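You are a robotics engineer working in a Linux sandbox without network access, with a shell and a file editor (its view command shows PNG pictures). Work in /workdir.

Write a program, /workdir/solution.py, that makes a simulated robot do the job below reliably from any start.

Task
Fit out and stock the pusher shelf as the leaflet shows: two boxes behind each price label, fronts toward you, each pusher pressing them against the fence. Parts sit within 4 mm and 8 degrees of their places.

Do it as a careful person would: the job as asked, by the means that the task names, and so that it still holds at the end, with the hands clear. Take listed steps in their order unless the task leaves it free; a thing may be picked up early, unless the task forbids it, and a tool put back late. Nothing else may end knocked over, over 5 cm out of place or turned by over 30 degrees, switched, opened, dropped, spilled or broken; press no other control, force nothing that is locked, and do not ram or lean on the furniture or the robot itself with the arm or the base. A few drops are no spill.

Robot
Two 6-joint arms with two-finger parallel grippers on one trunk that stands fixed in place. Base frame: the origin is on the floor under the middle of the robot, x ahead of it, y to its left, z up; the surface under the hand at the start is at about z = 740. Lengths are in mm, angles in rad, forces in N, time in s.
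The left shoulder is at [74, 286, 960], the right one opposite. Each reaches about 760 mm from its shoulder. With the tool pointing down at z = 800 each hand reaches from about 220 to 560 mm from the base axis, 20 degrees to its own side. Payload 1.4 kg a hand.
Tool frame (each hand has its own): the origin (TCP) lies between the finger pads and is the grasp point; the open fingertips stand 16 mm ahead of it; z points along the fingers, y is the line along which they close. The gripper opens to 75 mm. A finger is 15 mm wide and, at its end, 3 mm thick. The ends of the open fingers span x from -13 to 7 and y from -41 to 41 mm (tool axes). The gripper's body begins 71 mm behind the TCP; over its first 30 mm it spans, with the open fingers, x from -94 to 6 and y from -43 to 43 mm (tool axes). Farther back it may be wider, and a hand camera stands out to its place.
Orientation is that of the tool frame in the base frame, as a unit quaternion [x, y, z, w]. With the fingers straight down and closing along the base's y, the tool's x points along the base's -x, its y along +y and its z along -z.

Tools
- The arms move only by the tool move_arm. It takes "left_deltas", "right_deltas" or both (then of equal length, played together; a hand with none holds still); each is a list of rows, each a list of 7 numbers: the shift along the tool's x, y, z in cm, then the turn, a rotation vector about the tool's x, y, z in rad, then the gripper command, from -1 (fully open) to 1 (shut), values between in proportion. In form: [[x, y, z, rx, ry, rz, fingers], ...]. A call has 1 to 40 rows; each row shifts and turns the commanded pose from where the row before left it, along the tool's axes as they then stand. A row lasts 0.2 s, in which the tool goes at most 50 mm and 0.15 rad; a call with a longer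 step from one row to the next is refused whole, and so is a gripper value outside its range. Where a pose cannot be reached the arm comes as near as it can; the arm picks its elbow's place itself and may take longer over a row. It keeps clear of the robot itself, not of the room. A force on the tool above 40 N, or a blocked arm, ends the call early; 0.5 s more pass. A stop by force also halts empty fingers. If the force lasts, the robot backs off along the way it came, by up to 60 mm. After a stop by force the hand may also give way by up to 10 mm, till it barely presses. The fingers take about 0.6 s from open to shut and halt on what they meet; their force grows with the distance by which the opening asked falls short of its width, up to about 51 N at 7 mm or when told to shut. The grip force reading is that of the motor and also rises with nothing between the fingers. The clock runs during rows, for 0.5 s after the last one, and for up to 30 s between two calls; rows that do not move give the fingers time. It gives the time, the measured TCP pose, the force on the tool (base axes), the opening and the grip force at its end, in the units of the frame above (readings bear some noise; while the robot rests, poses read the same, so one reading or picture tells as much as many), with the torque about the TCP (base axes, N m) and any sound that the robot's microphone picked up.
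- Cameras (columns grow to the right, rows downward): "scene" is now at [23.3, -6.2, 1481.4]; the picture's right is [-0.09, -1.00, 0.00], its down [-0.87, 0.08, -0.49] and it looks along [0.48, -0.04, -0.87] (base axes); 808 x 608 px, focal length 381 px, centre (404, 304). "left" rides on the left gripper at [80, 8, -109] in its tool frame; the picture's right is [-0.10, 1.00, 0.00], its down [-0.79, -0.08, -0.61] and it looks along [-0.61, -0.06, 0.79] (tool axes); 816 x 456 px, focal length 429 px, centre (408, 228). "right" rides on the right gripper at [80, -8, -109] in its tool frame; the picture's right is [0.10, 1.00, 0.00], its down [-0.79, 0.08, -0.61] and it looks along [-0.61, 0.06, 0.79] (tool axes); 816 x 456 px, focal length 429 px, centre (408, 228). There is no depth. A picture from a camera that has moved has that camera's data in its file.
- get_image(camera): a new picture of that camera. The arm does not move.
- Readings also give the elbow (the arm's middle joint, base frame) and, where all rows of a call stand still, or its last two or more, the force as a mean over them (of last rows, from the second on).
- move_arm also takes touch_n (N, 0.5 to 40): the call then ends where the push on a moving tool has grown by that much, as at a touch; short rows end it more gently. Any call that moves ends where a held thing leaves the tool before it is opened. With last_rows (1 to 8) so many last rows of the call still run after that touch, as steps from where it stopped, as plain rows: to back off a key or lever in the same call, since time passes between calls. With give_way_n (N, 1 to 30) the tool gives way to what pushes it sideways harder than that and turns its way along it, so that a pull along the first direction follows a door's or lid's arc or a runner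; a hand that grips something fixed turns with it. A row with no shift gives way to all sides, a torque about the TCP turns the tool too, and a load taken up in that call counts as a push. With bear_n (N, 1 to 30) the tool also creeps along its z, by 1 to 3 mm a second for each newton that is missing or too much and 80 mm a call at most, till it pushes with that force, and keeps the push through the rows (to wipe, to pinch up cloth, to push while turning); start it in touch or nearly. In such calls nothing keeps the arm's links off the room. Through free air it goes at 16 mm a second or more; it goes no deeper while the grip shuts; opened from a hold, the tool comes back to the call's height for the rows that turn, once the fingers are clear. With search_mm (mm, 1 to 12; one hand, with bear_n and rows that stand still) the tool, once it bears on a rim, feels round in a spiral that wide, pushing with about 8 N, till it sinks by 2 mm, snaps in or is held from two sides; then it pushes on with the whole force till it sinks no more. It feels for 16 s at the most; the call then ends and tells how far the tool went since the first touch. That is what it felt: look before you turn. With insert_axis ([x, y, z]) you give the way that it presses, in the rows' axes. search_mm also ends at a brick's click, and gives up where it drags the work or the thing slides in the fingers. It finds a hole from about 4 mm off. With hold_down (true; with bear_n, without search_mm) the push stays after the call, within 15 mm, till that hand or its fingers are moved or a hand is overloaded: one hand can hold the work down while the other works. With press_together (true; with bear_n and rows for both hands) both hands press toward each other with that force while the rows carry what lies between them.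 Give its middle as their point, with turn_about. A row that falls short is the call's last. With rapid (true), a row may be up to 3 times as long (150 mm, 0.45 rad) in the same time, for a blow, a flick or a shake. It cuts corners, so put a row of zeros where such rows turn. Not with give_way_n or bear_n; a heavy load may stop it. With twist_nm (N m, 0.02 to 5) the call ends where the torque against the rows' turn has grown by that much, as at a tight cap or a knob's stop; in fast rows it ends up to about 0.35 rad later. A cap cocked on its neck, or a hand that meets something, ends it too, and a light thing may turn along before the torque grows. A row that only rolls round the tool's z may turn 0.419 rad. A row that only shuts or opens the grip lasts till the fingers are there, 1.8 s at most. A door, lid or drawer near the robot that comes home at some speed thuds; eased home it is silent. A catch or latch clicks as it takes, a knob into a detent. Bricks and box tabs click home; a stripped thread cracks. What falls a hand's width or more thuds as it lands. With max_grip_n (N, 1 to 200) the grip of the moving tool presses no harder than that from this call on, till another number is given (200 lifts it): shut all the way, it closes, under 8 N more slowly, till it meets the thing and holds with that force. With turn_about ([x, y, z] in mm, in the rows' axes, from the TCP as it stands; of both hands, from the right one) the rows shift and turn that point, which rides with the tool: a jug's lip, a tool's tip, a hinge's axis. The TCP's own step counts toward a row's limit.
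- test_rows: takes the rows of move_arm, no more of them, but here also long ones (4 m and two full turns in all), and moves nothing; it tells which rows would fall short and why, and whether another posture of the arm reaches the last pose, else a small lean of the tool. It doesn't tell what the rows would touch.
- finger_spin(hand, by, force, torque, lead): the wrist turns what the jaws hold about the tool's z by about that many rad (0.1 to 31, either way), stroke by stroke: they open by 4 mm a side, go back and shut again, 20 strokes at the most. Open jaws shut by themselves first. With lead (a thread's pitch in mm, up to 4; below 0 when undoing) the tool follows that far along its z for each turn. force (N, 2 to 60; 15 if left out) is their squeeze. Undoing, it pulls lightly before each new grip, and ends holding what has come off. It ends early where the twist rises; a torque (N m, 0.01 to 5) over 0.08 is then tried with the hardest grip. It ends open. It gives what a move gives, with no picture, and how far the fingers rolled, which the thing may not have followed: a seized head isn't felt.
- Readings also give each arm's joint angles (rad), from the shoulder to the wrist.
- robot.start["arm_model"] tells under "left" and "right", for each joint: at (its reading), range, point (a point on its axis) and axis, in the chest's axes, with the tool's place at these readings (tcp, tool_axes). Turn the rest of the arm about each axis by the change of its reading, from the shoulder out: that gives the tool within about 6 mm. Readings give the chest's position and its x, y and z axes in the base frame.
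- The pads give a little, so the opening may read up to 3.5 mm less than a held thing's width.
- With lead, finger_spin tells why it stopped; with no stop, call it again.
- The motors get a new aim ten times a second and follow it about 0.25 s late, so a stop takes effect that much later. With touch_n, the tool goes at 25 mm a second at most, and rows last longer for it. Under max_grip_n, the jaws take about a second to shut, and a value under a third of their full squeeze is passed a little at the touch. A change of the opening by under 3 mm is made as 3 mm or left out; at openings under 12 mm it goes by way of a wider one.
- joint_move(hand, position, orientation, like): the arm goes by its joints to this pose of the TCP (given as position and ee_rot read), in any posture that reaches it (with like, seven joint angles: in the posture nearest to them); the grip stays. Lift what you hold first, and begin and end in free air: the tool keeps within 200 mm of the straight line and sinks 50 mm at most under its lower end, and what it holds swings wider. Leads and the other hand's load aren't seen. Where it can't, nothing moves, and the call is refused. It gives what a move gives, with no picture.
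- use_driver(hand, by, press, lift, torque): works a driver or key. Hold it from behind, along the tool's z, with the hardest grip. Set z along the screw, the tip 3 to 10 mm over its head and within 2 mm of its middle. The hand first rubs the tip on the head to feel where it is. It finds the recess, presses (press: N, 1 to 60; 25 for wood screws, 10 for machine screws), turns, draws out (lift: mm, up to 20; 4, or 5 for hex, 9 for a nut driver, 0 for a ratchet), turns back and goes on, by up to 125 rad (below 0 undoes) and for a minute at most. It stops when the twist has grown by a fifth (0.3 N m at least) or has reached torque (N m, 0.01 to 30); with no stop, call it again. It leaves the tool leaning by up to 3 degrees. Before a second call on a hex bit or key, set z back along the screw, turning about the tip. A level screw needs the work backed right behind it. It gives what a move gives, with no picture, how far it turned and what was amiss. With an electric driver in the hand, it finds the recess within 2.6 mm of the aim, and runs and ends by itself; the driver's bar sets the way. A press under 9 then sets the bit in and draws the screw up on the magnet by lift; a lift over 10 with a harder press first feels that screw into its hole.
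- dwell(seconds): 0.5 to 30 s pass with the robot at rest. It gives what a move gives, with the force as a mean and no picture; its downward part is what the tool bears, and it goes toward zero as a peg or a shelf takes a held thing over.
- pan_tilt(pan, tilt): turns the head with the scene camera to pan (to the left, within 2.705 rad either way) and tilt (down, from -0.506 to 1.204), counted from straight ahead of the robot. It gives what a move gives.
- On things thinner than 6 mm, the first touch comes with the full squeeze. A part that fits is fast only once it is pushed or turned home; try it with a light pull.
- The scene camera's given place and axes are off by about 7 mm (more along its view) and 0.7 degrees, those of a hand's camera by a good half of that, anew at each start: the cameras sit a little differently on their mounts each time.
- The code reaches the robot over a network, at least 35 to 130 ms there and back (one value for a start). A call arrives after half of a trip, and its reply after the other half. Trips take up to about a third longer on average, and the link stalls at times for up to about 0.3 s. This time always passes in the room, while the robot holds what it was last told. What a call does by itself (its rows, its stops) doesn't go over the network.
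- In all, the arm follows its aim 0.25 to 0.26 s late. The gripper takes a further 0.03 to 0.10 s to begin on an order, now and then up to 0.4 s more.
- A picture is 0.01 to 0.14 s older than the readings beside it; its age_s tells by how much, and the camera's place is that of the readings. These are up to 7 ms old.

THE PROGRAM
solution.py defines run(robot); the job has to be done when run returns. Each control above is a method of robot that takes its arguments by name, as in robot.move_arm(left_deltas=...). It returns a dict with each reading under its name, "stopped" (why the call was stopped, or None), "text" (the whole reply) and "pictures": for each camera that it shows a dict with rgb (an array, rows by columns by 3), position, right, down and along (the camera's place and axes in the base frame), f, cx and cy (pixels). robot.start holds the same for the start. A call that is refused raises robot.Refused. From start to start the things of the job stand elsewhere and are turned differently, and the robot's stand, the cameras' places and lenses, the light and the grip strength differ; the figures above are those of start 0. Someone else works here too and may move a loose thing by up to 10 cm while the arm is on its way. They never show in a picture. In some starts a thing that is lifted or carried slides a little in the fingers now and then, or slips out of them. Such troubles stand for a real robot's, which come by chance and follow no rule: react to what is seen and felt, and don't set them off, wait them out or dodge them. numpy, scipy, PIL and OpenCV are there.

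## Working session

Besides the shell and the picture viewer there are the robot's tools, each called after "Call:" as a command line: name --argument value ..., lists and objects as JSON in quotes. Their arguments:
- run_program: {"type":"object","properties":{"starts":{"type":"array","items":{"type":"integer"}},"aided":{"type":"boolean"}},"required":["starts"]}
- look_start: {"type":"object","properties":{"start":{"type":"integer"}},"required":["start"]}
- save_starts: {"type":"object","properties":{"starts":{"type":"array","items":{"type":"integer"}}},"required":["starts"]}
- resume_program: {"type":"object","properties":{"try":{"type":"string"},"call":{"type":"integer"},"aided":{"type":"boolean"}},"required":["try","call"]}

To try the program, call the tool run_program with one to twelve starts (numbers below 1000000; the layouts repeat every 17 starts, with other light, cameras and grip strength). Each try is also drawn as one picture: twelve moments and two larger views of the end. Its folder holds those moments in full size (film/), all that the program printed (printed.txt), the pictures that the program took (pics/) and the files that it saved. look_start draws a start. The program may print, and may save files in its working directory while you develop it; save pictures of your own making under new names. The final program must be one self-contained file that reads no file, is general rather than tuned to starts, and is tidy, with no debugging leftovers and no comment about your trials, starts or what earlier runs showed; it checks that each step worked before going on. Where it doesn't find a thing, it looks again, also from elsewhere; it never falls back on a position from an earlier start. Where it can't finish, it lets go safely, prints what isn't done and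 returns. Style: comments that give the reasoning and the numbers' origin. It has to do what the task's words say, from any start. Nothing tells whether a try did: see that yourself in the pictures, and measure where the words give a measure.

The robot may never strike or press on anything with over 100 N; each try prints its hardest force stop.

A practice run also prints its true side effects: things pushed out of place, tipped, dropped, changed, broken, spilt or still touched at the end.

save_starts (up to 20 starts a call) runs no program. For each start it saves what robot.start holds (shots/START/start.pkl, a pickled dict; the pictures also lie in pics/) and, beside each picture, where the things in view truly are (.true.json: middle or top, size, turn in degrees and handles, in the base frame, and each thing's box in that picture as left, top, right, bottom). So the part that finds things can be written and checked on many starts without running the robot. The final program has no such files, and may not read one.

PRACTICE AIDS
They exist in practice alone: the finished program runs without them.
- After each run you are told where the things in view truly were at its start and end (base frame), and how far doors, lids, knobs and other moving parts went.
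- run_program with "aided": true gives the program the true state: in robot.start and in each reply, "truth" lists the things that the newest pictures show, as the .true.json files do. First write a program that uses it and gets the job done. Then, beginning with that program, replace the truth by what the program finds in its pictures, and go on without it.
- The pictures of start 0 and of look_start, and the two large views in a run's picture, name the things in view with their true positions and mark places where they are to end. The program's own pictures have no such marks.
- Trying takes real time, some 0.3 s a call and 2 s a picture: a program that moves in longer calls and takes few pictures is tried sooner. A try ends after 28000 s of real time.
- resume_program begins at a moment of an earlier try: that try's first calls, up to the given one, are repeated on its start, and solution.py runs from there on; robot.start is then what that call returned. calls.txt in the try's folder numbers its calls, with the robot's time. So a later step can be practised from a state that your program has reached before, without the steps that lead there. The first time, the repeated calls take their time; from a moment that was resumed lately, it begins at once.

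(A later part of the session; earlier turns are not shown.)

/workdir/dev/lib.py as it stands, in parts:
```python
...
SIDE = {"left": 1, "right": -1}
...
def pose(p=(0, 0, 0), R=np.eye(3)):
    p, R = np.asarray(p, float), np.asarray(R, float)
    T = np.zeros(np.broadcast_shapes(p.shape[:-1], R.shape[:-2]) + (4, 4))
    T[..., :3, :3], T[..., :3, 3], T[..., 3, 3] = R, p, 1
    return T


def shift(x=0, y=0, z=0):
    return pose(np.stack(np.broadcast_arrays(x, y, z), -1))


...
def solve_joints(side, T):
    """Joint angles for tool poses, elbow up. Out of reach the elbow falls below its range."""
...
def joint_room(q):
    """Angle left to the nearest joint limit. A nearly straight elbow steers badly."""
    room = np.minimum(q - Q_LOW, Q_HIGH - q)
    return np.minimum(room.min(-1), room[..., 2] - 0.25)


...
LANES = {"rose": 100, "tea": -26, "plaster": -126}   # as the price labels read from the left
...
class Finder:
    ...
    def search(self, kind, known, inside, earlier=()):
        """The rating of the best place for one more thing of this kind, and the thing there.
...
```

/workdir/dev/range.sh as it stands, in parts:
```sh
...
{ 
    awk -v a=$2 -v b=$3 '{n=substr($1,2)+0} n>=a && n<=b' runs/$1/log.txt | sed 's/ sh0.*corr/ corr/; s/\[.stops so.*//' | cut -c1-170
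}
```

Call:
run_program --starts '[90,91,96,98]' --aided true

```text
start 90: the program ran to its end; ended at 1422 s after 937 calls; force stops 0; side effects: none; picture: runs/026_start90/film.png
truly, at the start (base frame, mm): shelf divider middle [566.0, -184.0, 773.0], turned -104.0 degrees; shelf divider middle [432.0, -254.0, 773.0], turned -97.0 degrees; shelf divider middle [526.0, -300.0, 773.0], turned -90.0 degrees; shelf divider middle [605.0, -410.0, 773.0], turned -96.0 degrees; front fence middle [384.0, -28.0, 763.0], turned -90.0 degrees; rose soap box middle [367.0, 363.0, 781.0], turned -85.0 degrees; rose soap box middle [559.0, 319.0, 781.0], turned 91.0 degrees; tea soap box middle [448.0, 318.0, 781.0], turned -93.0 degrees; tea soap box middle [670.0, 322.0, 781.0], turned -82.0 degrees; plaster box middle [437.0, 506.0, 785.0], turned -78.0 degrees; plaster box middle [631.0, 444.0, 785.0], turned -91.0 degrees; price strip middle [323.0, 117.0, 755.0], turned 84.0 degrees; right pusher middle [506.0, -76.0, 788.0], slid to -0.0 (shut 0.0, open 135.0); left pusher middle [506.0, 150.0, 788.0], slid to -0.0 (shut 0.0, open 135.0); middle pusher middle [506.0, 24.0, 788.0], slid to -0.0 (shut 0.0, open 135.0)
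truly, at the end (base frame, mm): shelf divider middle [580.0, -39.0, 783.0], turned -90.0 degrees; shelf divider middle [580.0, 213.0, 783.0], turned 90.0 degrees; shelf divider middle [580.0, 87.0, 783.0], turned -90.0 degrees; shelf divider middle [580.0, -113.0, 783.0], turned -90.0 degrees; front fence middle [486.0, 49.0, 773.0], turned 90.0 degrees; rose soap box middle [510.0, 150.0, 803.0], turned -90.0 degrees; rose soap box middle [552.0, 151.0, 803.0], turned -90.0 degrees; tea soap box middle [509.0, 25.0, 803.0], turned -90.0 degrees; tea soap box middle [551.0, 22.0, 803.0], turned -90.0 degrees; plaster box middle [508.0, -79.0, 807.0], turned -90.0 degrees; plaster box middle [548.0, -75.0, 807.0], turned -90.0 degrees; price strip middle [465.0, 49.0, 765.0], turned -90.0 degrees
truly, parts that move: right pusher slides from 0 (shut) to 135 (open) mm: -0 at the start, -0 to 135 on the way, 72.4 at the end; left pusher slides from 0 (shut) to 135 (open) mm: -0 at the start, -0 to 135 on the way, 76.6 at the end; middle pusher slides from 0 (shut) to 135 (open) mm: -0 at the start, -0 to 135 on the way, 76.5 at the end
divider 2: the divider has swung round in the fingers
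The shelf is fitted out and stocked.
real 910 cpu 289 calls 937

start 91: the program ran to its end; ended at 1174 s after 811 calls; force stops 0; side effects: none; picture: runs/026_start91/film.png
truly, at the start (base frame, mm): shelf divider middle [426.0, -339.0, 773.0], turned -88.0 degrees; shelf divider middle [415.0, -406.0, 773.0], turned -91.0 degrees; shelf divider middle [501.0, -449.0, 773.0], turned -89.0 degrees; shelf divider middle [408.0, -548.0, 773.0], turned -101.0 degrees; front fence middle [371.0, -85.0, 763.0], turned -95.0 degrees; rose soap box middle [356.0, 204.0, 781.0], turned -90.0 degrees; rose soap box middle [491.0, 166.0, 781.0], turned -94.0 degrees; tea soap box middle [428.0, 206.0, 781.0], turned -90.0 degrees; tea soap box middle [596.0, 205.0, 781.0], turned 68.0 degrees; plaster box middle [435.0, 356.0, 785.0], turned -76.0 degrees; plaster box middle [621.0, 337.0, 785.0], turned -100.0 degrees; price strip middle [327.0, -62.0, 755.0], turned -90.0 degrees; middle pusher middle [456.0, -126.0, 788.0], slid to -0.0 (shut 0.0, open 135.0); right pusher middle [456.0, -226.0, 788.0], slid to -0.0 (shut 0.0, open 135.0); left pusher middle [456.0, 0.0, 788.0], slid to -0.0 (shut 0.0, open 135.0)
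truly, at the end (base frame, mm): shelf divider middle [530.0, -263.0, 783.0], turned -90.0 degrees; shelf divider middle [530.0, -189.0, 783.0], turned -90.0 degrees; shelf divider middle [530.0, 63.0, 783.0], turned -90.0 degrees; shelf divider middle [530.0, -63.0, 783.0], turned -90.0 degrees; front fence middle [436.0, -101.0, 773.0], turned -90.0 degrees; rose soap box middle [502.0, 2.0, 803.0], turned -90.0 degrees; rose soap box middle [459.0, -1.0, 803.0], turned -90.0 degrees; tea soap box middle [459.0, -124.0, 803.0], turned -90.0 degrees; tea soap box middle [501.0, -128.0, 803.0], turned -90.0 degrees; plaster box middle [458.0, -226.0, 807.0], turned -90.0 degrees; plaster box middle [498.0, -226.0, 807.0], turned -90.0 degrees; price strip middle [415.0, -100.0, 765.0], turned -90.0 degrees
truly, parts that move: middle pusher slides from 0 (shut) to 135 (open) mm: -0 at the start, -0 to 134.6 on the way, 76.5 at the end; right pusher slides from 0 (shut) to 135 (open) mm: -0 at the start, -0 to 135 on the way, 72.4 at the end; left pusher slides from 0 (shut) to 135 (open) mm: -0 at the start, -0 to 134.6 on the way, 76.5 at the end
back tea box: the fingers met something
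The shelf is fitted out and stocked.
real 796 cpu 264 calls 811

start 96: the program ran to its end; ended at 2092 s after 1409 calls; force stops 0; side effects: none; picture: runs/026_start96/film.png
truly, at the start (base frame, mm): shelf divider middle [460.0, -208.0, 773.0], turned -92.0 degrees; shelf divider middle [495.0, -247.0, 773.0], turned -93.0 degrees; shelf divider middle [451.0, -305.0, 773.0], turned -102.0 degrees; shelf divider middle [505.0, -381.0, 773.0], turned -99.0 degrees; front fence middle [407.0, 22.0, 763.0], turned -85.0 degrees; rose soap box middle [364.0, 312.0, 781.0], turned -105.0 degrees; rose soap box middle [548.0, 319.0, 781.0], turned -96.0 degrees; tea soap box middle [455.0, 322.0, 781.0], turned -75.0 degrees; tea soap box middle [668.0, 318.0, 781.0], turned -13.0 degrees; plaster box middle [365.0, 475.0, 785.0], turned -60.0 degrees; plaster box middle [534.0, 455.0, 785.0], turned -63.0 degrees; price strip middle [332.0, 39.0, 755.0], turned -91.0 degrees; left pusher middle [506.0, 150.0, 788.0], slid to -0.0 (shut 0.0, open 135.0); right pusher middle [506.0, -76.0, 788.0], slid to -0.0 (shut 0.0, open 135.0); middle pusher middle [506.0, 24.0, 788.0], slid to -0.0 (shut 0.0, open 135.0)
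truly, at the end (base frame, mm): shelf divider middle [580.0, 213.0, 783.0], turned 90.0 degrees; shelf divider middle [580.0, -113.0, 783.0], turned -90.0 degrees; shelf divider middle [580.0, 87.0, 783.0], turned 90.0 degrees; shelf divider middle [580.0, -39.0, 783.0], turned -90.0 degrees; front fence middle [486.0, 50.0, 773.0], turned 90.0 degrees; rose soap box middle [552.0, 153.0, 803.0], turned -90.0 degrees; rose soap box middle [510.0, 152.0, 803.0], turned -90.0 degrees; tea soap box middle [509.0, 26.0, 803.0], turned -90.0 degrees; tea soap box middle [551.0, 27.0, 803.0], turned -90.0 degrees; plaster box middle [548.0, -76.0, 807.0], turned -90.0 degrees; plaster box middle [508.0, -74.0, 807.0], turned -90.0 degrees; price strip middle [465.0, 49.0, 765.0], turned -90.0 degrees
truly, parts that move: left pusher slides from 0 (shut) to 135 (open) mm: -0 at the start, -0 to 135 on the way, 76.5 at the end; right pusher slides from 0 (shut) to 135 (open) mm: -0 at the start, -0 to 135 on the way, 72.4 at the end; middle pusher slides from 0 (shut) to 135 (open) mm: -0 at the start, -0 to 134.8 on the way, 76.5 at the end
divider 1: the divider does not sit right
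divider 1: the divider does not sit right
divider 1: the divider does not sit right
divider 1: the divider did not meet the end of its seat
fence: the fence has slipped out of the fingers
front plaster box: the plaster has swung round in the fingers
front plaster box: the plaster has swung round in the fingers
release the tea pusher: the boxes have not moved up to the fence
release the tea pusher: the boxes have not moved up to the fence
release the tea pusher: the boxes have not moved up to the fence
release the tea pusher: the boxes have not moved up to the fence
The shelf is fitted out and stocked.
real 1331 cpu 486 calls 1409

start 98: the program ran to its end; ended at 1099 s after 756 calls; force stops 0; side effects: none; picture: runs/026_start98/film.png
truly, at the start (base frame, mm): shelf divider middle [423.0, -276.0, 773.0], turned -84.0 degrees; shelf divider middle [413.0, -325.0, 773.0], turned -92.0 degrees; shelf divider middle [421.0, -410.0, 773.0], turned -105.0 degrees; shelf divider middle [252.0, -491.0, 773.0], turned -92.0 degrees; front fence middle [265.0, -46.0, 763.0], turned -88.0 degrees; rose soap box middle [252.0, 217.0, 781.0], turned -92.0 degrees; rose soap box middle [384.0, 210.0, 781.0], turned -91.0 degrees; tea soap box middle [323.0, 230.0, 781.0], turned -92.0 degrees; tea soap box middle [498.0, 257.0, 781.0], turned 2.0 degrees; plaster box middle [210.0, 339.0, 785.0], turned -85.0 degrees; plaster box middle [282.0, 387.0, 785.0], turned -115.0 degrees; price strip middle [222.0, -129.0, 755.0], turned -88.0 degrees; right pusher middle [356.0, -176.0, 788.0], slid to -0.0 (shut 0.0, open 135.0); left pusher middle [356.0, 50.0, 788.0], slid to -0.0 (shut 0.0, open 135.0); middle pusher middle [356.0, -76.0, 788.0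], slid to -0.0 (shut 0.0, open 135.0)
truly, at the end (base frame, mm): shelf divider middle [430.0, -213.0, 783.0], turned -90.0 degrees; shelf divider middle [430.0, -13.0, 783.0], turned -90.0 degrees; shelf divider middle [430.0, 113.0, 783.0], turned -90.0 degrees; shelf divider middle [430.0, -139.0, 783.0], turned -90.0 degrees; front fence middle [336.0, -50.0, 773.0], turned -90.0 degrees; rose soap box middle [359.0, 48.0, 803.0], turned -90.0 degrees; rose soap box middle [401.0, 48.0, 803.0], turned -90.0 degrees; tea soap box middle [402.0, -75.0, 803.0], turned -90.0 degrees; tea soap box middle [359.0, -78.0, 803.0], turned -90.0 degrees; plaster box middle [398.0, -179.0, 807.0], turned -90.0 degrees; plaster box middle [358.0, -178.0, 807.0], turned -90.0 degrees; price strip middle [315.0, -50.0, 765.0], turned -90.0 degrees
truly, parts that move: right pusher slides from 0 (shut) to 135 (open) mm: -0 at the start, -0 to 134.9 on the way, 72.4 at the end; left pusher slides from 0 (shut) to 135 (open) mm: -0 at the start, -0 to 135 on the way, 76.5 at the end; middle pusher slides from 0 (shut) to 135 (open) mm: -0 at the start, -0 to 135 on the way, 76.5 at the end
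The shelf is fitted out and stocked.
real 709 cpu 230 calls 756
```

```bash
cd /workdir; for s in 90 91 96 98; do echo $s $(grep rss runs/026_start$s/log.txt | awk '{print $NF}' | uniq | tr '\n' ' '); cat runs/026_start$s/fault.txt; done; grep -v "RESTING\|rss" runs/026_start96/log.txt | awk '/STEP divider 1/{f=1} /STEP divider 2/{f=0} f' | sed 's/ sh0.*corr/ corr/; s/\[.stops so.*//' | grep -v "bias\|survey" | cut -c1-150 | head -100
```

```text
90 98 462 493 507 518 522 544 545 551
91 98 393 501 505 536 556
96 98 451 502 506 518 523 565
98 98 325 555
[95 184] STEP divider 1
[95 184] leg right divider [ 453.8 -309.2  740.    -0.     0.   -12.6] [  0.   0.  49. 180.  10. 180.] 0 relay [370.9 -47.8 740.    0.    0.   90. ]
[99 192]   look r corr [ 0.2  -0.68 -0.09  0.09 -0.04 -0.03] true-est [-0.2  0.3 -0. ] dyaw 0.1 tilt 0 (est 0) w=29.3
[102 194]   look r corr [-0.17 -0.3  -0.04  0.02 -0.01  0.  ] true-est [-0.3  0.3 -0. ] dyaw -0.1 tilt 0 (est 0) w=29.3
[107 199]    at grip [ 0.53  0.72 -0.56  0.11  0.06  0.26] 0.87
[116 211]    slide [-3.34  7.03 -1.37] 10.07 0.8
[116 211]   look r corr [-0.12 -1.44  0.54  0.06  0.05  0.12] true-est [-6.1 -0.   1. ] dyaw -0.6 tilt 1 (est 1) w=2.2
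[120 214]    slide [-3.28  7.1  -1.44] 0.18 0.81
[120 214]   look r corr [ 0.07 -0.19  0.09 -0.03  0.01  0.07] true-est [-6.7  0.7  1.4] dyaw -0.5 tilt 1 (est 1) w=2.2
[130 229]   OFF divider None true-est [-4.3  0.1 -0. ] dyaw -0.4 tilt 0 (est 0)
[130 229] STEP divider 1
[130 229] leg left divider [372.8 -47.5 740.    0.   -0.   89.8] [  0.   0.  49. 180.  10.  -0.] 0 goal [587.2 208.1 750.    0.   -0.  179.5]
[134 245]   look l corr [ 0.33  0.31 -0.32  0.08 -0.05  0.09] true-est [-3.7 -0.3 -0. ] dyaw -0.3 tilt 0 (est 0) w=28.6
[138 248]   look l corr [ 0.49  0.63  0.21  0.01 -0.04  0.  ] true-est [-4.5 -0.1 -0. ] dyaw -0.4 tilt 0 (est 0) w=28.6
[145 255]    at grip [-0.04 -0.33  1.01 -0.02  0.    0.29] 0.85
[158 270]    slide [ 0.74 -1.11  0.23] 1.72 0.9
[158 270]   look l corr [-0.    0.75  0.98 -0.07 -0.    0.11] true-est [ 6.3 -0.7 -0.8] dyaw -0.0 tilt 0 (est 0) w=2.2
[162 276] peck -5 0.0 [-1.65  0.89  6.48 -0.97  1.02 21.4 ]
[163 278] slid [-0.72  1.85  5.34  0.75  1.54 27.22]
[164 279] slid [ 0.01  2.56  4.88  1.44  2.02 26.38]
[165 282] down [-1.71  2.86  4.98 -1.65  1.95  9.5 ]
[166 285] pushed [-1.1   2.72  5.15 -1.09  2.68  6.74]
[167 288] pushed [-1.27  2.7   4.32 -1.27  2.6   5.49]
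[176 298]   look l corr [-1.78 -5.16  1.89  0.34 -0.23 -0.1 ]  w=13.1
[176 298]    seating [0.32 0.24 0.16 0.31]
[180 309]   look l corr [-1.96 -3.19 -0.41  0.29 -0.25 -0.18]  w=13.1
[180 309]    seating [0.22 0.17 0.2  0.22]
[183 318]   look l corr [-1.19  0.66  0.35  0.08 -0.23  0.02]  w=13.1
[183 318]    seating [0.31 0.26 0.23 0.34]
[189 326]   OFF divider None true-est [-6.8  3.2 12. ] dyaw -0.1 tilt 0 (est 0)
[192 339]   look l corr [ 0.47 -0.21 -0.33  0.03  0.06 -0.12] true-est [-1.7 -8.9 12. ] dyaw -0.4 tilt 0 (est 0) w=23.2
[192 339] STEP divider 1
[192 339] leg left divider [592.5 194.2 750.   -0.   -0.  179.9] [  0.   0.  49. 180.  20.  -0.] 0 goal [587.2 208.1 750.    0.   -0.  179.5]
[197 346]   look l corr [0.4  0.98 0.4  0.06 0.04 0.05] true-est [-1.7 -0.6 12. ] dyaw 0.0 tilt 0 (est 0) w=29.2
[200 350]   look l corr [ 0.5  -1.31 -0.28  0.03 -0.04  0.02] true-est [-2.6 -0.7 12. ] dyaw -0.5 tilt 0 (est 0) w=29.2
[206 358]    at grip [-1.74 -0.62 -0.48  0.12 -0.35  0.24] 0.7
[213 363]    slide [ 0.24 -0.26  0.26] 0.74 0.96
[213 363]   look l corr [-0.19 -0.37 -0.48 -0.04 -0.06  0.03] true-est [-2.5  0.  11.3] dyaw -0.2 tilt 1 (est 1) w=2.2
[217 368] peck -5 0.0 [-8.58 -0.01  3.67 -7.64  0.16 21.15]
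[218 370] slid [ 2.07  1.49 -3.03  3.3   1.51 16.95]
[219 372] down [11.29 -0.    0.32 11.32 -0.49 -2.7 ]
[226 381]   look l corr [-0.46  0.05  0.33  0.05 -0.02  0.  ]  w=13.1
[226 381]    seating [0.33 0.36 0.29 0.34]
[230 389]   look l corr [-0.98 -0.18  0.15  0.   -0.16 -0.06]  w=13.1
[230 389]    seating [0.26 0.36 0.24 0.34]
[233 396]   look l corr [-0.62  0.35  0.07 -0.   -0.12  0.01]  w=13.1
[233 396]    seating [0.34 0.27 0.23 0.32]
[239 405] TILTED {'name': 'shelf divider', 'centre': [576.0, 213.0, 789.0], 'size': [16.0, 163.0, 66.0], 'yaw': 90.0, 'tilt': 4, 'foot_top_z': [750.0,
[239 405]   OFF divider None true-est [4.5 2.  6. ] dyaw 0.4 tilt 4 (est 0)
[243 419]   look l corr [ 3.07 -5.1   2.05 -0.04  0.01 -0.1 ] true-est [-1.7 -3.7  6. ] dyaw -3.4 tilt 4 (est 0) w=23.2
[246 428]   look l corr [-1.85 -5.07 -1.53 -0.11 -0.1  -0.01] true-est [0.8 3.3 6. ] dyaw 2.8 tilt 4 (est 0) w=23.2
[246 428] STEP divider 1
[246 428] leg left divider [584.2 211.4 750.    0.   -0.  176.7] [ 25.  -0.  49. 180.  10.  -0.] 0 goal [587.2 208.1 750.    0.   -0.  179.5]
[250 437]   look l corr [ 0.71 -0.33  0.33  0.08 -0.01  0.18] true-est [-2.1 -0.8  6. ] dyaw -0.4 tilt 4 (est 0) w=29.2
[254 440]   look l corr [-0.18  0.71 -0.   -0.01 -0.03 -0.03] true-est [-2.4 -0.4  6. ] dyaw -0.1 tilt 4 (est 0) w=29.2
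[260 446]    at grip [ 0.15  0.24 -0.34  0.07 -0.23  0.03] 0.64
[268 452]    slide [-0.12  0.33  0.  ] 0.35 0.97
[268 452]   look l corr [ 0.45 -0.79 -0.01  0.06 -0.03  0.05] true-est [-1.   0.2  6.1] dyaw -0.0 tilt 4 (est 1) w=2.2
[272 458] peck -5 0.0 [-9.25  0.13  2.93 -8.24 -0.16 21.06]
[273 459] slid [ 0.75  0.82 -2.87  1.95  1.31 16.87]
[274 461] down [10.52 -0.17  1.94 10.55 -0.12 -0.82]
[280 468]   look l corr [ 0.11 -1.57  0.09  0.11  0.12  0.01]  w=13.1
[280 468]    seating [0.28 0.28 0.24 0.36]
[283 478]   look l corr [-0.46 -1.53 -0.04  0.09 -0.05 -0.18]  w=13.1
[283 478]    seating [0.23 0.35 0.24 0.35]
[287 482]   look l corr [-0.39 -0.5   0.47  0.06 -0.05 -0.1 ]  w=13.1
[287 482]    seating [0.11 0.25 0.18 0.26]
[293 490] TILTED {'name': 'shelf divider', 'centre': [575.0, 213.0, 789.0], 'size': [16.0, 163.0, 66.0], 'yaw': 90.0, 'tilt': 4, 'foot_top_z': [750.0,
[293 490]   OFF divider None true-est [3.8 1.9 6. ] dyaw 0.4 tilt 4 (est 0)
[296 503]   look l corr [-0.35  0.58  0.06 -0.04 -0.05 -0.02] true-est [-0.4 -5.9  6. ] dyaw -4.2 tilt 4 (est 0) w=23.2
[296 503] STEP divider 1
[296 503] leg left divider [ 582.2  202.3  750.     0.    -0.  -176.3] [ 25.  -0.  49. 180.  20.  -0.] 0 goal [587.2 208.1 750.    0.   -0.  179.5]
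[300 510]   look l corr [ 0.14  0.83 -0.28  0.01 -0.02  0.06] true-est [3.1 0.1 6. ] dyaw -0.1 tilt 4 (est 0) w=29.2
[303 513]   look l corr [-0.39 -0.64 -0.08  0.09  0.01  0.07] true-est [ 2.9 -0.3  6. ] dyaw -0.4 tilt 4 (est 0) w=29.2
[308 518]    at grip [-0.63 -1.19 -0.32 -0.07  0.02  0.03] 0.94
[315 524]    slide [ 0.28 -0.3   0.18] 0.62 0.95
[315 524]   look l corr [-0.11 -0.67 -0.03  0.05 -0.01  0.02] true-est [2.7 0.9 7. ] dyaw -0.3 tilt 4 (est 1) w=2.2
[319 529] peck -5 0.0 [-10.19   0.51   3.78  -9.23   0.87  21.47]
[320 531] slid [-5.43  2.3  -2.51 -3.63  2.65 21.64]
[321 533] slid [19.18  0.22  1.47 19.51  0.36 11.91]
[329 543]    slide [-1.05  2.37 -0.15] 2.79 0.84
[329 543]   look l corr [ 1.4   0.52 -0.35 -0.06  0.28 -0.01] true-est [4.1 0.8 6.5] dyaw 0.1 tilt 5 (est 0) w=2.2
[345 574]   look r corr [ 0.48 -0.26 -0.27  0.06  0.03 -0.05] true-est [ 0.5 -0.  -0. ] dyaw 0.1 tilt 0 (est 0) w=13.1
[470 749] STEP divider 1
[470 749] leg right divider [ 463.3 -209.7  740.     0.     0.    -2.8] [  0.   0.  49. 180.  10. 180.] 0 relay [370.9  -7.8 740.    0.    0.   90. ]
[475 759]   look r corr [ 0.    0.16  0.07  0.05 -0.05 -0.03] true-est [ 1.1 -0.3  0. ] dyaw -0.0 tilt 0 (est 0) w=29.2
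[478 762]   look r corr [-0.01  0.03 -0.06  0.02 -0.03  0.01] true-est [ 1.3 -0.3  0. ] dyaw -0.2 tilt 0 (est 0) w=29.2
[482 766]    at grip [0.06 0.55 0.14 0.14 0.19 0.01] 0.82
[491 777]    slide [-0.25  0.24 -0.04] 0.41 0.85
[491 777]   look r corr [ 0.87 -0.49 -0.59  0.02  0.12  0.08] true-est [ 0.8  0.5 -0. ] dyaw -0.4 tilt 0 (est 0) w=2.2
[502 793] STEP divider 1
[502 793] leg left divider [371.5  -7.5 740.    0.   -0.   89.8] [-25.   0.  49. 180.  20.  -0.] 0 goal [587.2 208.1 750.    0.   -0.  179.5]
[507 805]   look l corr [ 0.94  0.42 -0.23  0.01  0.11 -0.04] true-est [-0.4  0.2 -0. ] dyaw -0.4 tilt 0 (est 0) w=29.2
[510 808]   look l corr [-0.15  0.22  0.24  0.03 -0.02  0.07] true-est [-2.4  0.5 -0. ] dyaw -0.3 tilt 0 (est 0) w=29.2
[517 814]    at grip [ 1.58 -0.49  0.39  0.13  0.01 -0.07] 1.12
[527 826]    slide [ 0.44 -1.05  0.51] 2.18 0.9
[527 826]   look l corr [ 3.8  -0.95  0.29  0.41 -0.07 -0.07] true-est [-3.3 -0.4  1.1] dyaw -0.0 tilt 0 (est 1) w=2.2
[531 833] peck -5 0.0 [-5.73  0.94 -2.7  -4.87  0.75 13.99]
[532 835] slid [ 6.39  1.65 -2.05  7.2   1.45 14.15]
[533 836] slid [ 6.48  2.31 -1.58  7.88  2.29 19.74]
```

```bash
cd /workdir; L() { grep -v "RESTING\|rss\|bias\|survey" runs/$1/log.txt | sed 's/ sh0.*corr/ corr/; s/\[.stops so.*//; s/ corr \[[^]]*\]//' | cut -c1-${2:-150}; }; L 026_start96 | awk '/STEP front plaster/{f=1} /STEP front rose/{f=0} f' | grep "leg\|slide\|OFF\|w=38\|peck\|down\|placed" | head -44; echo; L 026_start96 | awk '/STEP back tea/{f=1} f' | grep "leg\|OFF\|placed\|shove\|released\|STEP rel\|SAID" | head -70
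```

```text
[747 1150] leg left plaster [543.5 452.4 740.    0.    0.  -63.3] [  0.   0.  74. 180.  30. 180.] 0 goal [528.4 -80.3 764.8   8.   -0.  -90.5]
[772 1184]    slide [-2.55  3.12 17.97] 22.31 0.64
[772 1184]   look l di0.76/46 st0.80/22 true-est [-4.5 -2.2  3.1] dyaw -0.4 tilt 14 (est 18) w=38.9
[780 1196]    slide [-3.15 -3.62 10.38] 11.42 0.71
[780 1196]   look l true-est [-0.9 -1.4 -2.4] dyaw 0.6 tilt 13 (est 10) w=38.9
[793 1216] leg left plaster [536.7 467.7 740.    0.    0.  -63.4] [-12.   0.  74. 180.  30. 180.] 0 goal [528.4 -80.3 764.8   8.   -0.  -90.5]
[817 1250]    slide [-0.35 -0.36  1.59] 2.3 0.89
[817 1250]   look l true-est [-3.9 -2.2  1.4] dyaw -0.3 tilt 8 (est 8) w=38.9
[820 1253]    slide [-3.46  0.31 17.01] 20.7 0.76
[820 1253]   look l di0.79/48 st0.84/20 true-est [-3.6 -1.7  2.9] dyaw -0.2 tilt 13 (est 16) w=38.9
[828 1264]    slide [-4.41 -2.8  18.39] 4.83 0.8
[828 1264]   look l true-est [-1.6 -2.  -2.6] dyaw 0.5 tilt 19 (est 18) w=38.9
[839 1281]   OFF tea front tea box true-est [-3.3  5.6  0.8] dyaw 2.7 tilt 0 (est 1)
[842 1286] leg left plaster [523.3 497.1 740.    0.    0.  -62.5] [  0.   0.  74. 180.  30. 180.] 0 goal [528.4 -80.3 764.8   8.   -0.  -90.5]
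[865 1318]    slide [-1.06 -0.73  4.19] 6.05 0.88
[865 1318]   look l true-est [-6.8 -2.2  0.7] dyaw 0.7 tilt 9 (est 9) w=38.9
[869 1323]    slide [-1.06 -0.8   4.11] 0.11 0.87
[869 1323]   look l true-est [-5.8 -0.3  1.6] dyaw 0.5 tilt 8 (est 8) w=38.9
[874 1328]    slide [-1.08 -0.73  4.08] 0.17 0.81
[874 1328]   look l pu0.62/19 di0.80/62 st0.91/16 te0.23/50 true-est [-5.5  1.1  2.8] dyaw 0.0 tilt 16 (est 16) w=38.9
[874 1328] peck -8 0 [-8.43  8.71 44.7  -6.61  8.57 59.9 ]
[879 1333]    slide [-0.99 -0.87  4.13] 0.19 0.79
[879 1333]   look l pu0.62/50 di0.79/67 st0.82/72 te0.38/51 true-est [-4.8  0.2  2.7] dyaw 0.0 tilt 9 (est 9) w=38.9
[886 1341]    slide [-0.52 -4.83 21.84] 28.75 0.19
[886 1341]   look l pu0.63/47 di0.47/72 di0.75/80 te0.43/91 true-est [-5.4 -1.5  1.8] dyaw 0.0 tilt 2 (est 0) w=38.9
[886 1341] down [-0.54 -2.15 -0.87 -0.54 -2.15 -0.61]
[890 1346] placed [ 0.44 -2.57  0.91  4.49  0.09 -0.09]
[896 1357]   OFF tea front tea box true-est [-4.8  1.5  0.2] dyaw 0.1 tilt 0 (est 3)
[896 1357]   OFF plaster front plaster box true-est [-3.5  6.4 -1.3] dyaw 0.1 tilt 0 (est 4)

[943 1416] leg left tea [675.5 311.9 740.    0.   -0.  -13.4] [  0.   0.  66. 180.  50. 180.] 0 goal [589.3  19.1 762.   -0.   -0.  -90.5]
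[990 1478] placed [ 1.02  4.18 -0.85 -1.04  0.19 -0.03]
[993 1484]   OFF tea front tea box true-est [-4.6  1.   0.6] dyaw 1.1 tilt 0 (est 0)
[993 1484]   OFF plaster front plaster box true-est [-3.6  7.2 -0.8] dyaw 0.1 tilt 0 (est 6)
[993 1484]   OFF tea back tea box true-est [-4.2  1.2  0.9] dyaw 0.0 tilt 0 (est 1)
[993 1484] leg left plaster [373.7 472.6 740.   -0.    0.  -61.3] [  0.   0.  74. 180.   0.  -0.] 0 relay [ 392.9  152.2  740.     0.     0.  -135. ]
[1027 1526]   OFF tea front tea box true-est [-4.3  1.2 -0.5] dyaw 0.5 tilt 0 (est 1)
[1027 1526]   OFF plaster front plaster box true-est [-3.6  7.2 -0.8] dyaw 0.1 tilt 0 (est 6)
[1027 1526]   OFF tea back tea box true-est [-4.2  1.9  0.9] dyaw 0.7 tilt 0 (est 0)
[1027 1526] leg right plaster [ 395.1  152.8  740.    -0.    -0.  -135.1] [ 12.  -0.  74. 180.  50.  -0.] 0 goal [582.9 -80.8 763.4   4.   -0.  -90.5]
[1074 1591] placed [-0.85  4.01  0.03 -0.63 -0.21  0.1 ]
[1077 1600]   OFF plaster front plaster box true-est [-2.4  5.3 -1.9] dyaw -1.8 tilt 0 (est 5)
[1077 1600] leg left rose [ 371.3  308.7  740.    -0.     0.  -105.6] [  0.   0.  66. 180. -10.  -0.] 0 goal [580.7 145.2 762.   -0.   -0.  -90.5]
[1127 1659] placed [-1.91  3.14 -0.19 -1.26 -0.29  0.3 ]
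[1131 1665]   OFF plaster front plaster box true-est [-2.4  5.3 -1.9] dyaw -1.8 tilt 0 (est 5)
[1131 1665] STEP release the rose pusher
[1140 1681] shove left [2.56 0.7  0.78]
[1141 1682] shove left [ 8.53 -0.79  5.48]
[1142 1682] shove left [-9.6   1.52 -6.73]
[1146 1690] released 0.65 68 0.31
[1149 1695]   OFF plaster front plaster box true-est [-2.4  5.3 -1.9] dyaw -1.8 tilt 0 (est 5)
[1149 1695] STEP release the tea pusher
[1158 1712] shove left [-1.    2.88 -4.13]
[1163 1718] released 0.64 123 0.65
[1167 1725] released 0.55 80 0.36
[1170 1733]   OFF tea front tea box true-est [-4.1  5.3 -0. ] dyaw 1.0 tilt 0 (est 0)
[1170 1733]   OFF tea back tea box true-est [-1.3 27.5 -0.1] dyaw -0.1 tilt 0 (est 1)
[1170 1733] STEP release the tea pusher
[1180 1749] shove left [1.38 1.18 3.28]
[1185 1754] released 0.56 88 0.57
[1189 1760] released 0.66 73 0.69
[1193 1764] released 0.42 59 0.51
[1199 1772]   OFF tea back tea box true-est [-1.1 25.9  0.2] dyaw -0.1 tilt 0 (est 1)
[1199 1772] STEP release the tea pusher
[1206 1785] shove left [-0.05  2.07 -3.37]
[1211 1790] released 0.56 92 0.62
[1214 1793] released 0.67 71 0.7
[1217 1797] released 0.46 52 0.32
[1220 1802]   OFF tea back tea box true-est [-0.2 25.1  1. ] dyaw -0.4 tilt 0 (est 3)
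[1220 1802] STEP release the tea pusher
[1230 1818] shove left [ 1.78  2.43 -1.62]
[1235 1823] released 0.49 80 0.44
[1238 1828] released 0.54 80 0.38
[1242 1835]   OFF tea front tea box true-est [-1.3  5.2 -0. ] dyaw 1.0 tilt 0 (est 0)
[1242 1835]   OFF tea back tea box true-est [-0.6 26.9 -0.1] dyaw -0.4 tilt 0 (est 2)
[1242 1835] STEP release the tea pusher
[1251 1849] shove left [ 0.22 -1.25  7.61]
[1256 1854] released 0.52 81 0.52
[1260 1861] released 0.53 80 0.54
[1264 1866] released 0.57 79 0.56
[1270 1875]   OFF tea front tea box true-est [-0.7  4.4 -0.3] dyaw 0.9 tilt 0 (est 1)
[1270 1875]   OFF tea back tea box true-est [-0.4 26.8 -0. ] dyaw -0.4 tilt 0 (est 1)
[1270 1875] STEP release the plaster pusher
[1279 1892] shove right [11.3  -1.29  7.6 ]
[1280 1893] shove right [-7.2  -0.69 -3.13]
[1286 1899] released 0.68 70 0.44
[1289 1905]   OFF tea front tea box true-est [-1.5  4.7 -0. ] dyaw 1.0 tilt 0 (est 0)
[1289 1905]   OFF tea back tea box true-est [-0.4 26.8 -0. ] dyaw -0.4 tilt 0 (est 1)
[1289 1905] STEP release the tea pusher
[1299 1921] shove left [ -2.8   -0.35 -11.36]
[1304 1926] released 0.47 81 0.45
[1307 1932] released 0.5 78 0.49
[1310 1938] released 0.53 78 0.43
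[1313 1944]   OFF tea front tea box true-est [-0.1  5.1 -0. ] dyaw 1.0 tilt 0 (est 0)
[1313 1944]   OFF tea back tea box true-est [ 0.4 27.2 -0.6] dyaw -0.3 tilt 0 (est 1)
[1313 1944] STEP release the tea pusher
[1323 1960] shove left [-0.61  1.88 -3.21]
[1328 1966] released 0.43 81 0.44
[1331 1972] released 0.57 75 0.57
[1335 1980] released 0.6 84 0.53
```

View /workdir/runs/025_start96/film.png

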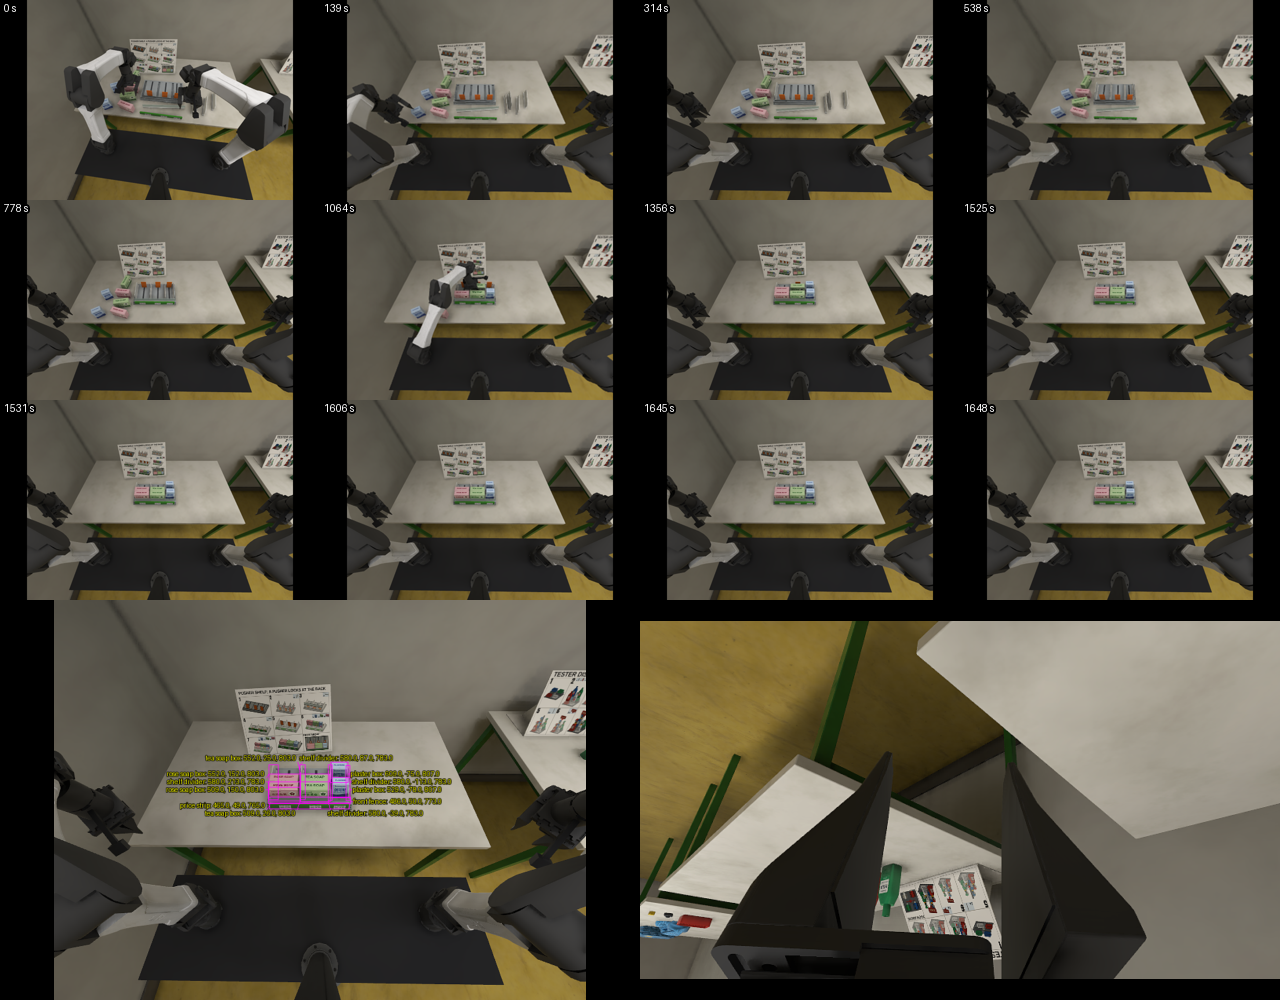

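```bash
cd /workdir; cat > dev/goals.py <<'EOF'
import sys,re,glob,collections
exec(open('dev/lib.py').read())
def arr(s): return np.array([float(x) for x in s.split()])
def P(v): return pose(v[:3],Rotation.from_euler('xyz',v[3:],degrees=True).as_matrix())
rows=[]
for f in sorted(sum([glob.glob(f'runs/{b}_*/log.txt') for b in sys.argv[1:]],[])):
    L=open(f).read().split('\n'); step=''
    for i,l in enumerate(L):
        if 'STEP' in l: step=l.split('STEP ')[1]
        m=re.search(r'\] leg (\w+) (\w+) \[(.*?)\] \[(.*?)\] (\S+) goal \[(.*?)\]',l)
        if not m or m[2] not in LANES: continue
        j=next((k for k in range(i+1,len(L)) if 'survey' in L[k]),len(L)); seg=L[i:j]
        if not any('slide' in s for s in seg): continue
        g,T=arr(m[4]),arr(m[6]); q=solve_joints(SIDE[m[1]],P(T)@P(g)); qh=solve_joints(SIDE[m[1]],shift(z=64)@P(T)@P(g))
        sl=[abs(arr(re.search(r'slide \[(.*?)\]',s)[1])[2]) for s in seg if 'slide' in s]
        er=[arr(re.search(r'true-est \[(.*?)\]',s)[1]) for s in seg[[k for k,s in enumerate(seg) if 'slide' in s][0]:] if 'true-est' in s]
        rows.append((m[1][0],m[2],step[:5],g[4],abs(T[3]),joint_room(q),joint_room(qh),q[2],max(sl),abs(er[0][0]) if er else 0,any('placed' in s for s in seg),sum('peck' in s for s in seg),f.split('/')[1]))
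G=collections.defaultdict(list)
for r in rows: G[(r[1],r[0],r[2],'far' if r[6]<0.2 else 'near')].append(r)
for k in sorted(G):
    v=G[k]; print(k,len(v),'placed',sum(r[10] for r in v),'turned>3:',sum(r[8]>3 for r in v),'err %.1f max %.1f'%(np.mean([r[9] for r in v]),max(r[9] for r in v)),'tilts',sorted({int(r[3]) for r in v}),'leans',sorted({int(r[4]) for r in v}))
for r in rows:
    if r[8]>3 or not r[10]: print(*[round(float(x),2) if isinstance(x,float) else x for x in r])
EOF
python3 dev/goals.py 023 024 026
```

```text
('plaster', 'l', 'front', 'far') 9 placed 3 turned>3: 7 err 6.5 max 10.7 tilts [10, 30] leans [4, 8]
('plaster', 'l', 'front', 'near') 2 placed 2 turned>3: 0 err 1.4 max 2.0 tilts [30] leans [0]
('plaster', 'r', 'back ', 'far') 15 placed 15 turned>3: 0 err 0.9 max 2.9 tilts [-30, -25, -20, -10, 0, 30] leans [0, 4]
('plaster', 'r', 'back ', 'near') 11 placed 11 turned>3: 0 err 1.5 max 3.8 tilts [-25, -10, 0, 10, 30, 50] leans [0, 4, 8]
('plaster', 'r', 'front', 'far') 9 placed 9 turned>3: 1 err 1.1 max 2.6 tilts [-10, 0, 10, 20, 30] leans [0]
('plaster', 'r', 'front', 'near') 12 placed 12 turned>3: 0 err 1.8 max 5.6 tilts [0, 10, 30] leans [0]
('rose', 'l', 'back ', 'far') 28 placed 15 turned>3: 11 err 2.4 max 8.5 tilts [-30, -25, -20, -10, 0, 30, 40, 50] leans [0, 4, 8, 12]
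('rose', 'l', 'back ', 'near') 10 placed 10 turned>3: 0 err 1.6 max 5.9 tilts [-10, 0, 10, 30, 50] leans [0, 12]
('rose', 'l', 'front', 'far') 14 placed 12 turned>3: 1 err 0.9 max 1.8 tilts [-10, 0, 10] leans [0]
('rose', 'l', 'front', 'near') 12 placed 12 turned>3: 0 err 1.1 max 2.8 tilts [-10, 0, 10] leans [0]
('rose', 'r', 'front', 'far') 2 placed 2 turned>3: 0 err 1.4 max 1.5 tilts [30] leans [0]
('tea', 'l', 'back ', 'far') 12 placed 12 turned>3: 0 err 4.1 max 10.7 tilts [10, 20, 30, 40, 50] leans [0, 4, 8]
('tea', 'l', 'back ', 'near') 4 placed 4 turned>3: 0 err 1.9 max 3.3 tilts [20, 40] leans [0, 4]
('tea', 'l', 'front', 'far') 14 placed 14 turned>3: 0 err 1.8 max 7.1 tilts [-10, 0, 10, 20, 30] leans [0, 4, 8]
('tea', 'l', 'front', 'near') 10 placed 10 turned>3: 0 err 2.5 max 4.7 tilts [0, 10, 20, 30, 40] leans [0]
('tea', 'r', 'back ', 'far') 8 placed 8 turned>3: 0 err 3.2 max 8.1 tilts [-10, 0, 20, 40, 50] leans [0, 4, 8]
('tea', 'r', 'back ', 'near') 1 placed 1 turned>3: 0 err 1.4 max 1.4 tilts [-20] leans [0]
('tea', 'r', 'front', 'far') 1 placed 1 turned>3: 0 err 2.0 max 2.0 tilts [10] leans [0]
('tea', 'r', 'front', 'near') 1 placed 1 turned>3: 0 err 1.8 max 1.8 tilts [0] leans [0]
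l plaster front 30.0 8.0 0.15 -0.32 0.64 16.47 6.3 False 0 023_start62
r plaster front 30.0 0.0 0.36 0.03 0.85 3.27 1.0 True 1 023_start69
l rose front 10.0 0.0 0.36 0.05 0.86 2.1 1.0 False 1 023_start75
l rose back  -20.0 4.0 0.26 -0.06 0.75 6.47 1.6 False 1 023_start75
l rose back  0.0 8.0 0.19 -0.26 0.75 2.01 1.5 False 1 023_start75
l rose back  -10.0 8.0 0.24 0.07 0.84 5.54 3.1 False 1 023_start75
l rose back  -25.0 4.0 0.3 0.1 0.82 7.74 3.5 False 1 023_start75
l rose back  40.0 4.0 0.31 -0.01 0.8 5.87 7.6 False 1 023_start75
l rose back  50.0 0.0 0.24 -0.13 0.73 6.24 5.7 False 1 023_start75
l rose back  30.0 8.0 0.34 0.02 0.83 3.65 0.4 False 1 023_start75
l rose back  -25.0 4.0 0.27 -0.01 0.76 7.49 2.6 False 1 023_start75
l rose back  -20.0 8.0 0.29 0.03 0.79 7.15 0.9 False 1 023_start75
l rose back  -20.0 8.0 0.29 0.0 0.78 6.8 0.9 False 1 023_start75
l rose back  0.0 12.0 0.2 -0.25 0.76 2.44 3.9 False 1 023_start75
l rose back  50.0 4.0 0.19 -0.26 0.68 7.41 8.5 False 1 023_start75
l plaster front 30.0 8.0 0.33 -0.01 0.82 20.16 8.6 False 0 024_start79
l plaster front 30.0 8.0 0.42 0.15 0.91 17.5 8.7 False 0 024_start79
l plaster front 30.0 8.0 0.33 -0.01 0.82 25.94 10.7 False 0 024_start79
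l rose back  -10.0 12.0 0.27 0.12 0.87 0.08 0.2 False 0 024_start84
l rose front 0.0 0.0 0.32 0.06 0.91 26.53 0.7 False 0 024_start85
l plaster front 30.0 8.0 0.06 -0.36 0.55 17.97 4.5 False 0 026_start96
l plaster front 30.0 8.0 0.19 -0.3 0.68 18.39 3.9 False 0 026_start96
l plaster front 30.0 8.0 0.06 -0.36 0.55 21.84 6.8 True 1 026_start96
l rose back  -10.0 0.0 -0.13 -0.4 0.36 9.19 1.8 True 1 026_start96
```

```bash
cd /workdir; cat dev/ps.sh; cat dev/plansim.py 2>/dev/null | head -70; ls dev
```

```text
#!/bin/bash
# ps.sh seed layouts...
s=$1; shift; printf '%s\n' "$@" | OMP_NUM_THREADS=1 xargs -P2 -n1 python3 /workdir/dev/plansim.py $s 2>&1 | sort -n
"""Planner-level run of the whole job on the true layouts; optional random displacement seed."""
exec(open('/workdir/dev/data.py').read())
import time
def desc(g): return f"s{g.T[0,3]:.0f}t{g.tilt}{'W' if g.width==66 else ''}{f'sl{g.slant}' if g.slant else ''}"
def sim(n,seed):
    rng=np.random.default_rng(seed*100+n)
    shelf,ps,parts=truth_world(n); F=standing(*rng.uniform(-6,6,2),rng.uniform(-1,1)*DEG,0) if seed else pose()
    w=World.__new__(World); w.shelf,w.pushers,w.parts=shelf,dict(zip(LANES,ps)),parts; w.leaflet=true_leaflet(layout(n),shelf)
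    for t in w.things: t.T=F@t.T
    w.ground=put(shelf.T,shelf.shape.corners)[:,:2]
    for t in parts: w.note_ground(t)
    job=Job(FakeRobot(n)); job.world=w; out=[]; t0=time.time()
    for a in job.arms: a.q=PARK
    def goto(arm,T,what):
        q=T if len(T)==6 else arm.joints_for(T)
        if not route(arm,q,job.outline(arm),Relief(w.solids(without=arm.held))): out.append('NOROUTE-'+what)
        arm.q=q
    def carry(kind,goals,home):
        planner,arm,grip,stop=job.plan([t for t in w.parts if t.kind==kind and not t.home],goals); t=planner.thing
        arm.opening=planner.opening(arm,grip)[0]
        if kind in LANES or stop not in goals: out.append(kind[:2]+arm.name[0].upper()+desc(grip)+(f'c{stop.cost:.1f}' if stop.cost>1.5 else '')+('' if stop in goals else '>'))
        for rise in(2*RISE,RISE):
            above,lean=hover(arm,t.T@grip.take,rise,True)
            if np.isfinite(lean): goto(arm,above,'take')
        arm.held,arm.grip,arm.opening=t,inv(grip.T),grip.width
        goto(arm,hover(arm,shift(stop.beyond)@stop.T@grip.T,stop.rise)[0],'bring')
        arm.held,arm.opening=None,grip.release; t.T=stop.T
        if stop in goals:
            t.home=home
            if kind in LANES:
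                T=stop.end if arm.room(shift(z=10)@stop.end@grip.T)>0.05 else stop.T
                m=put(T,t.shape.low*[0,1,0])+(t.shape.high[1]+rng.uniform(0,3))*shelf.T[:3,0]; t.T=standing(*m[:2],yaw_of(T),TABLE+DECK)
        arm.q=arm.joints_for(hover(arm,stop.T@grip.T,RISE)[0]); goto(arm,PARK,'park')
    def shove(lane,d,over):
        p=w.pushers[lane]; fixed=Relief(STAND+solids_of(t for t in w.things if t is not p and t not in w.boxes_in(lane)))
        plan=Planner(job.arms,p,w.solids(without=p),w.ground).shove(d,over,fixed); check(plan,'pusher')
        arm,a,b=plan; arm.opening=0; goto(arm,hover(arm,a,35)[0],'shove')
        if d<0: out.append(f"[{(inv(shelf.T)@w.boxes_in(lane)[0].T)[0,3]:.0f} {np.degrees(np.arcsin(a[0,2])):.0f}]")
        p.T=w.pusher_at(lane,PUSHER_LOCK if d>0 else stocked_travel(lane)); w.close_up(lane); goto(arm,PARK,'park')
    job.carry,job.shove,job.release=carry,shove,lambda lane:shove(lane,-18,-20)
    for k in range(40):
        steps=(job.stages_left() or [{}])[0]
        if not steps: break
        try:
            for name,step in steps.items():
                try: step(); break
                except Trouble:
                    out.append('SKIP')
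                    if 'box' not in name or 'rose' in name: raise
        except Trouble as e: out.append(f'FAIL {name}: {e}'); pickle.dump(dict(shelf=shelf.T,leaflet=w.leaflet.T,ground=w.ground,pushers={k:p.T for k,p in w.pushers.items()},parts=[(t.kind,t.T,t.home,True) for t in w.parts]),open(f'/tmp/fail{n}.pkl','wb')); break
    print(n,SH[n],k,round(time.time()-t0),*out,flush=True)
for n in map(int,sys.argv[2:]): sim(n,int(sys.argv[1]))
aided.py
ba.py
ba1.py
ba2.py
ba3.py
ba4.py
ba5.py
ba6.py
bak.sh
base0.py
base1.py
build.sh
collect.py
data.py
dbg.py
e1.py
e2.py
e3.py
e4.py
e5.py
ed.py
facedata.py
faces.pkl
faces.py
facetest.py
far.py
findtest.py
goals.py
heldtest.py
inhand0.py
ins.py
kin.py
layouts.py
lib.py
lint.py
lock.py
log.py
looks.py
mont.py
pics.sh
plan.py
plansim.py
ps.sh
range.sh
relneg.py
reltest.py
seat0.py
sidetest.py
slants.py
slides.sh
vis0.py
zoom.py
```

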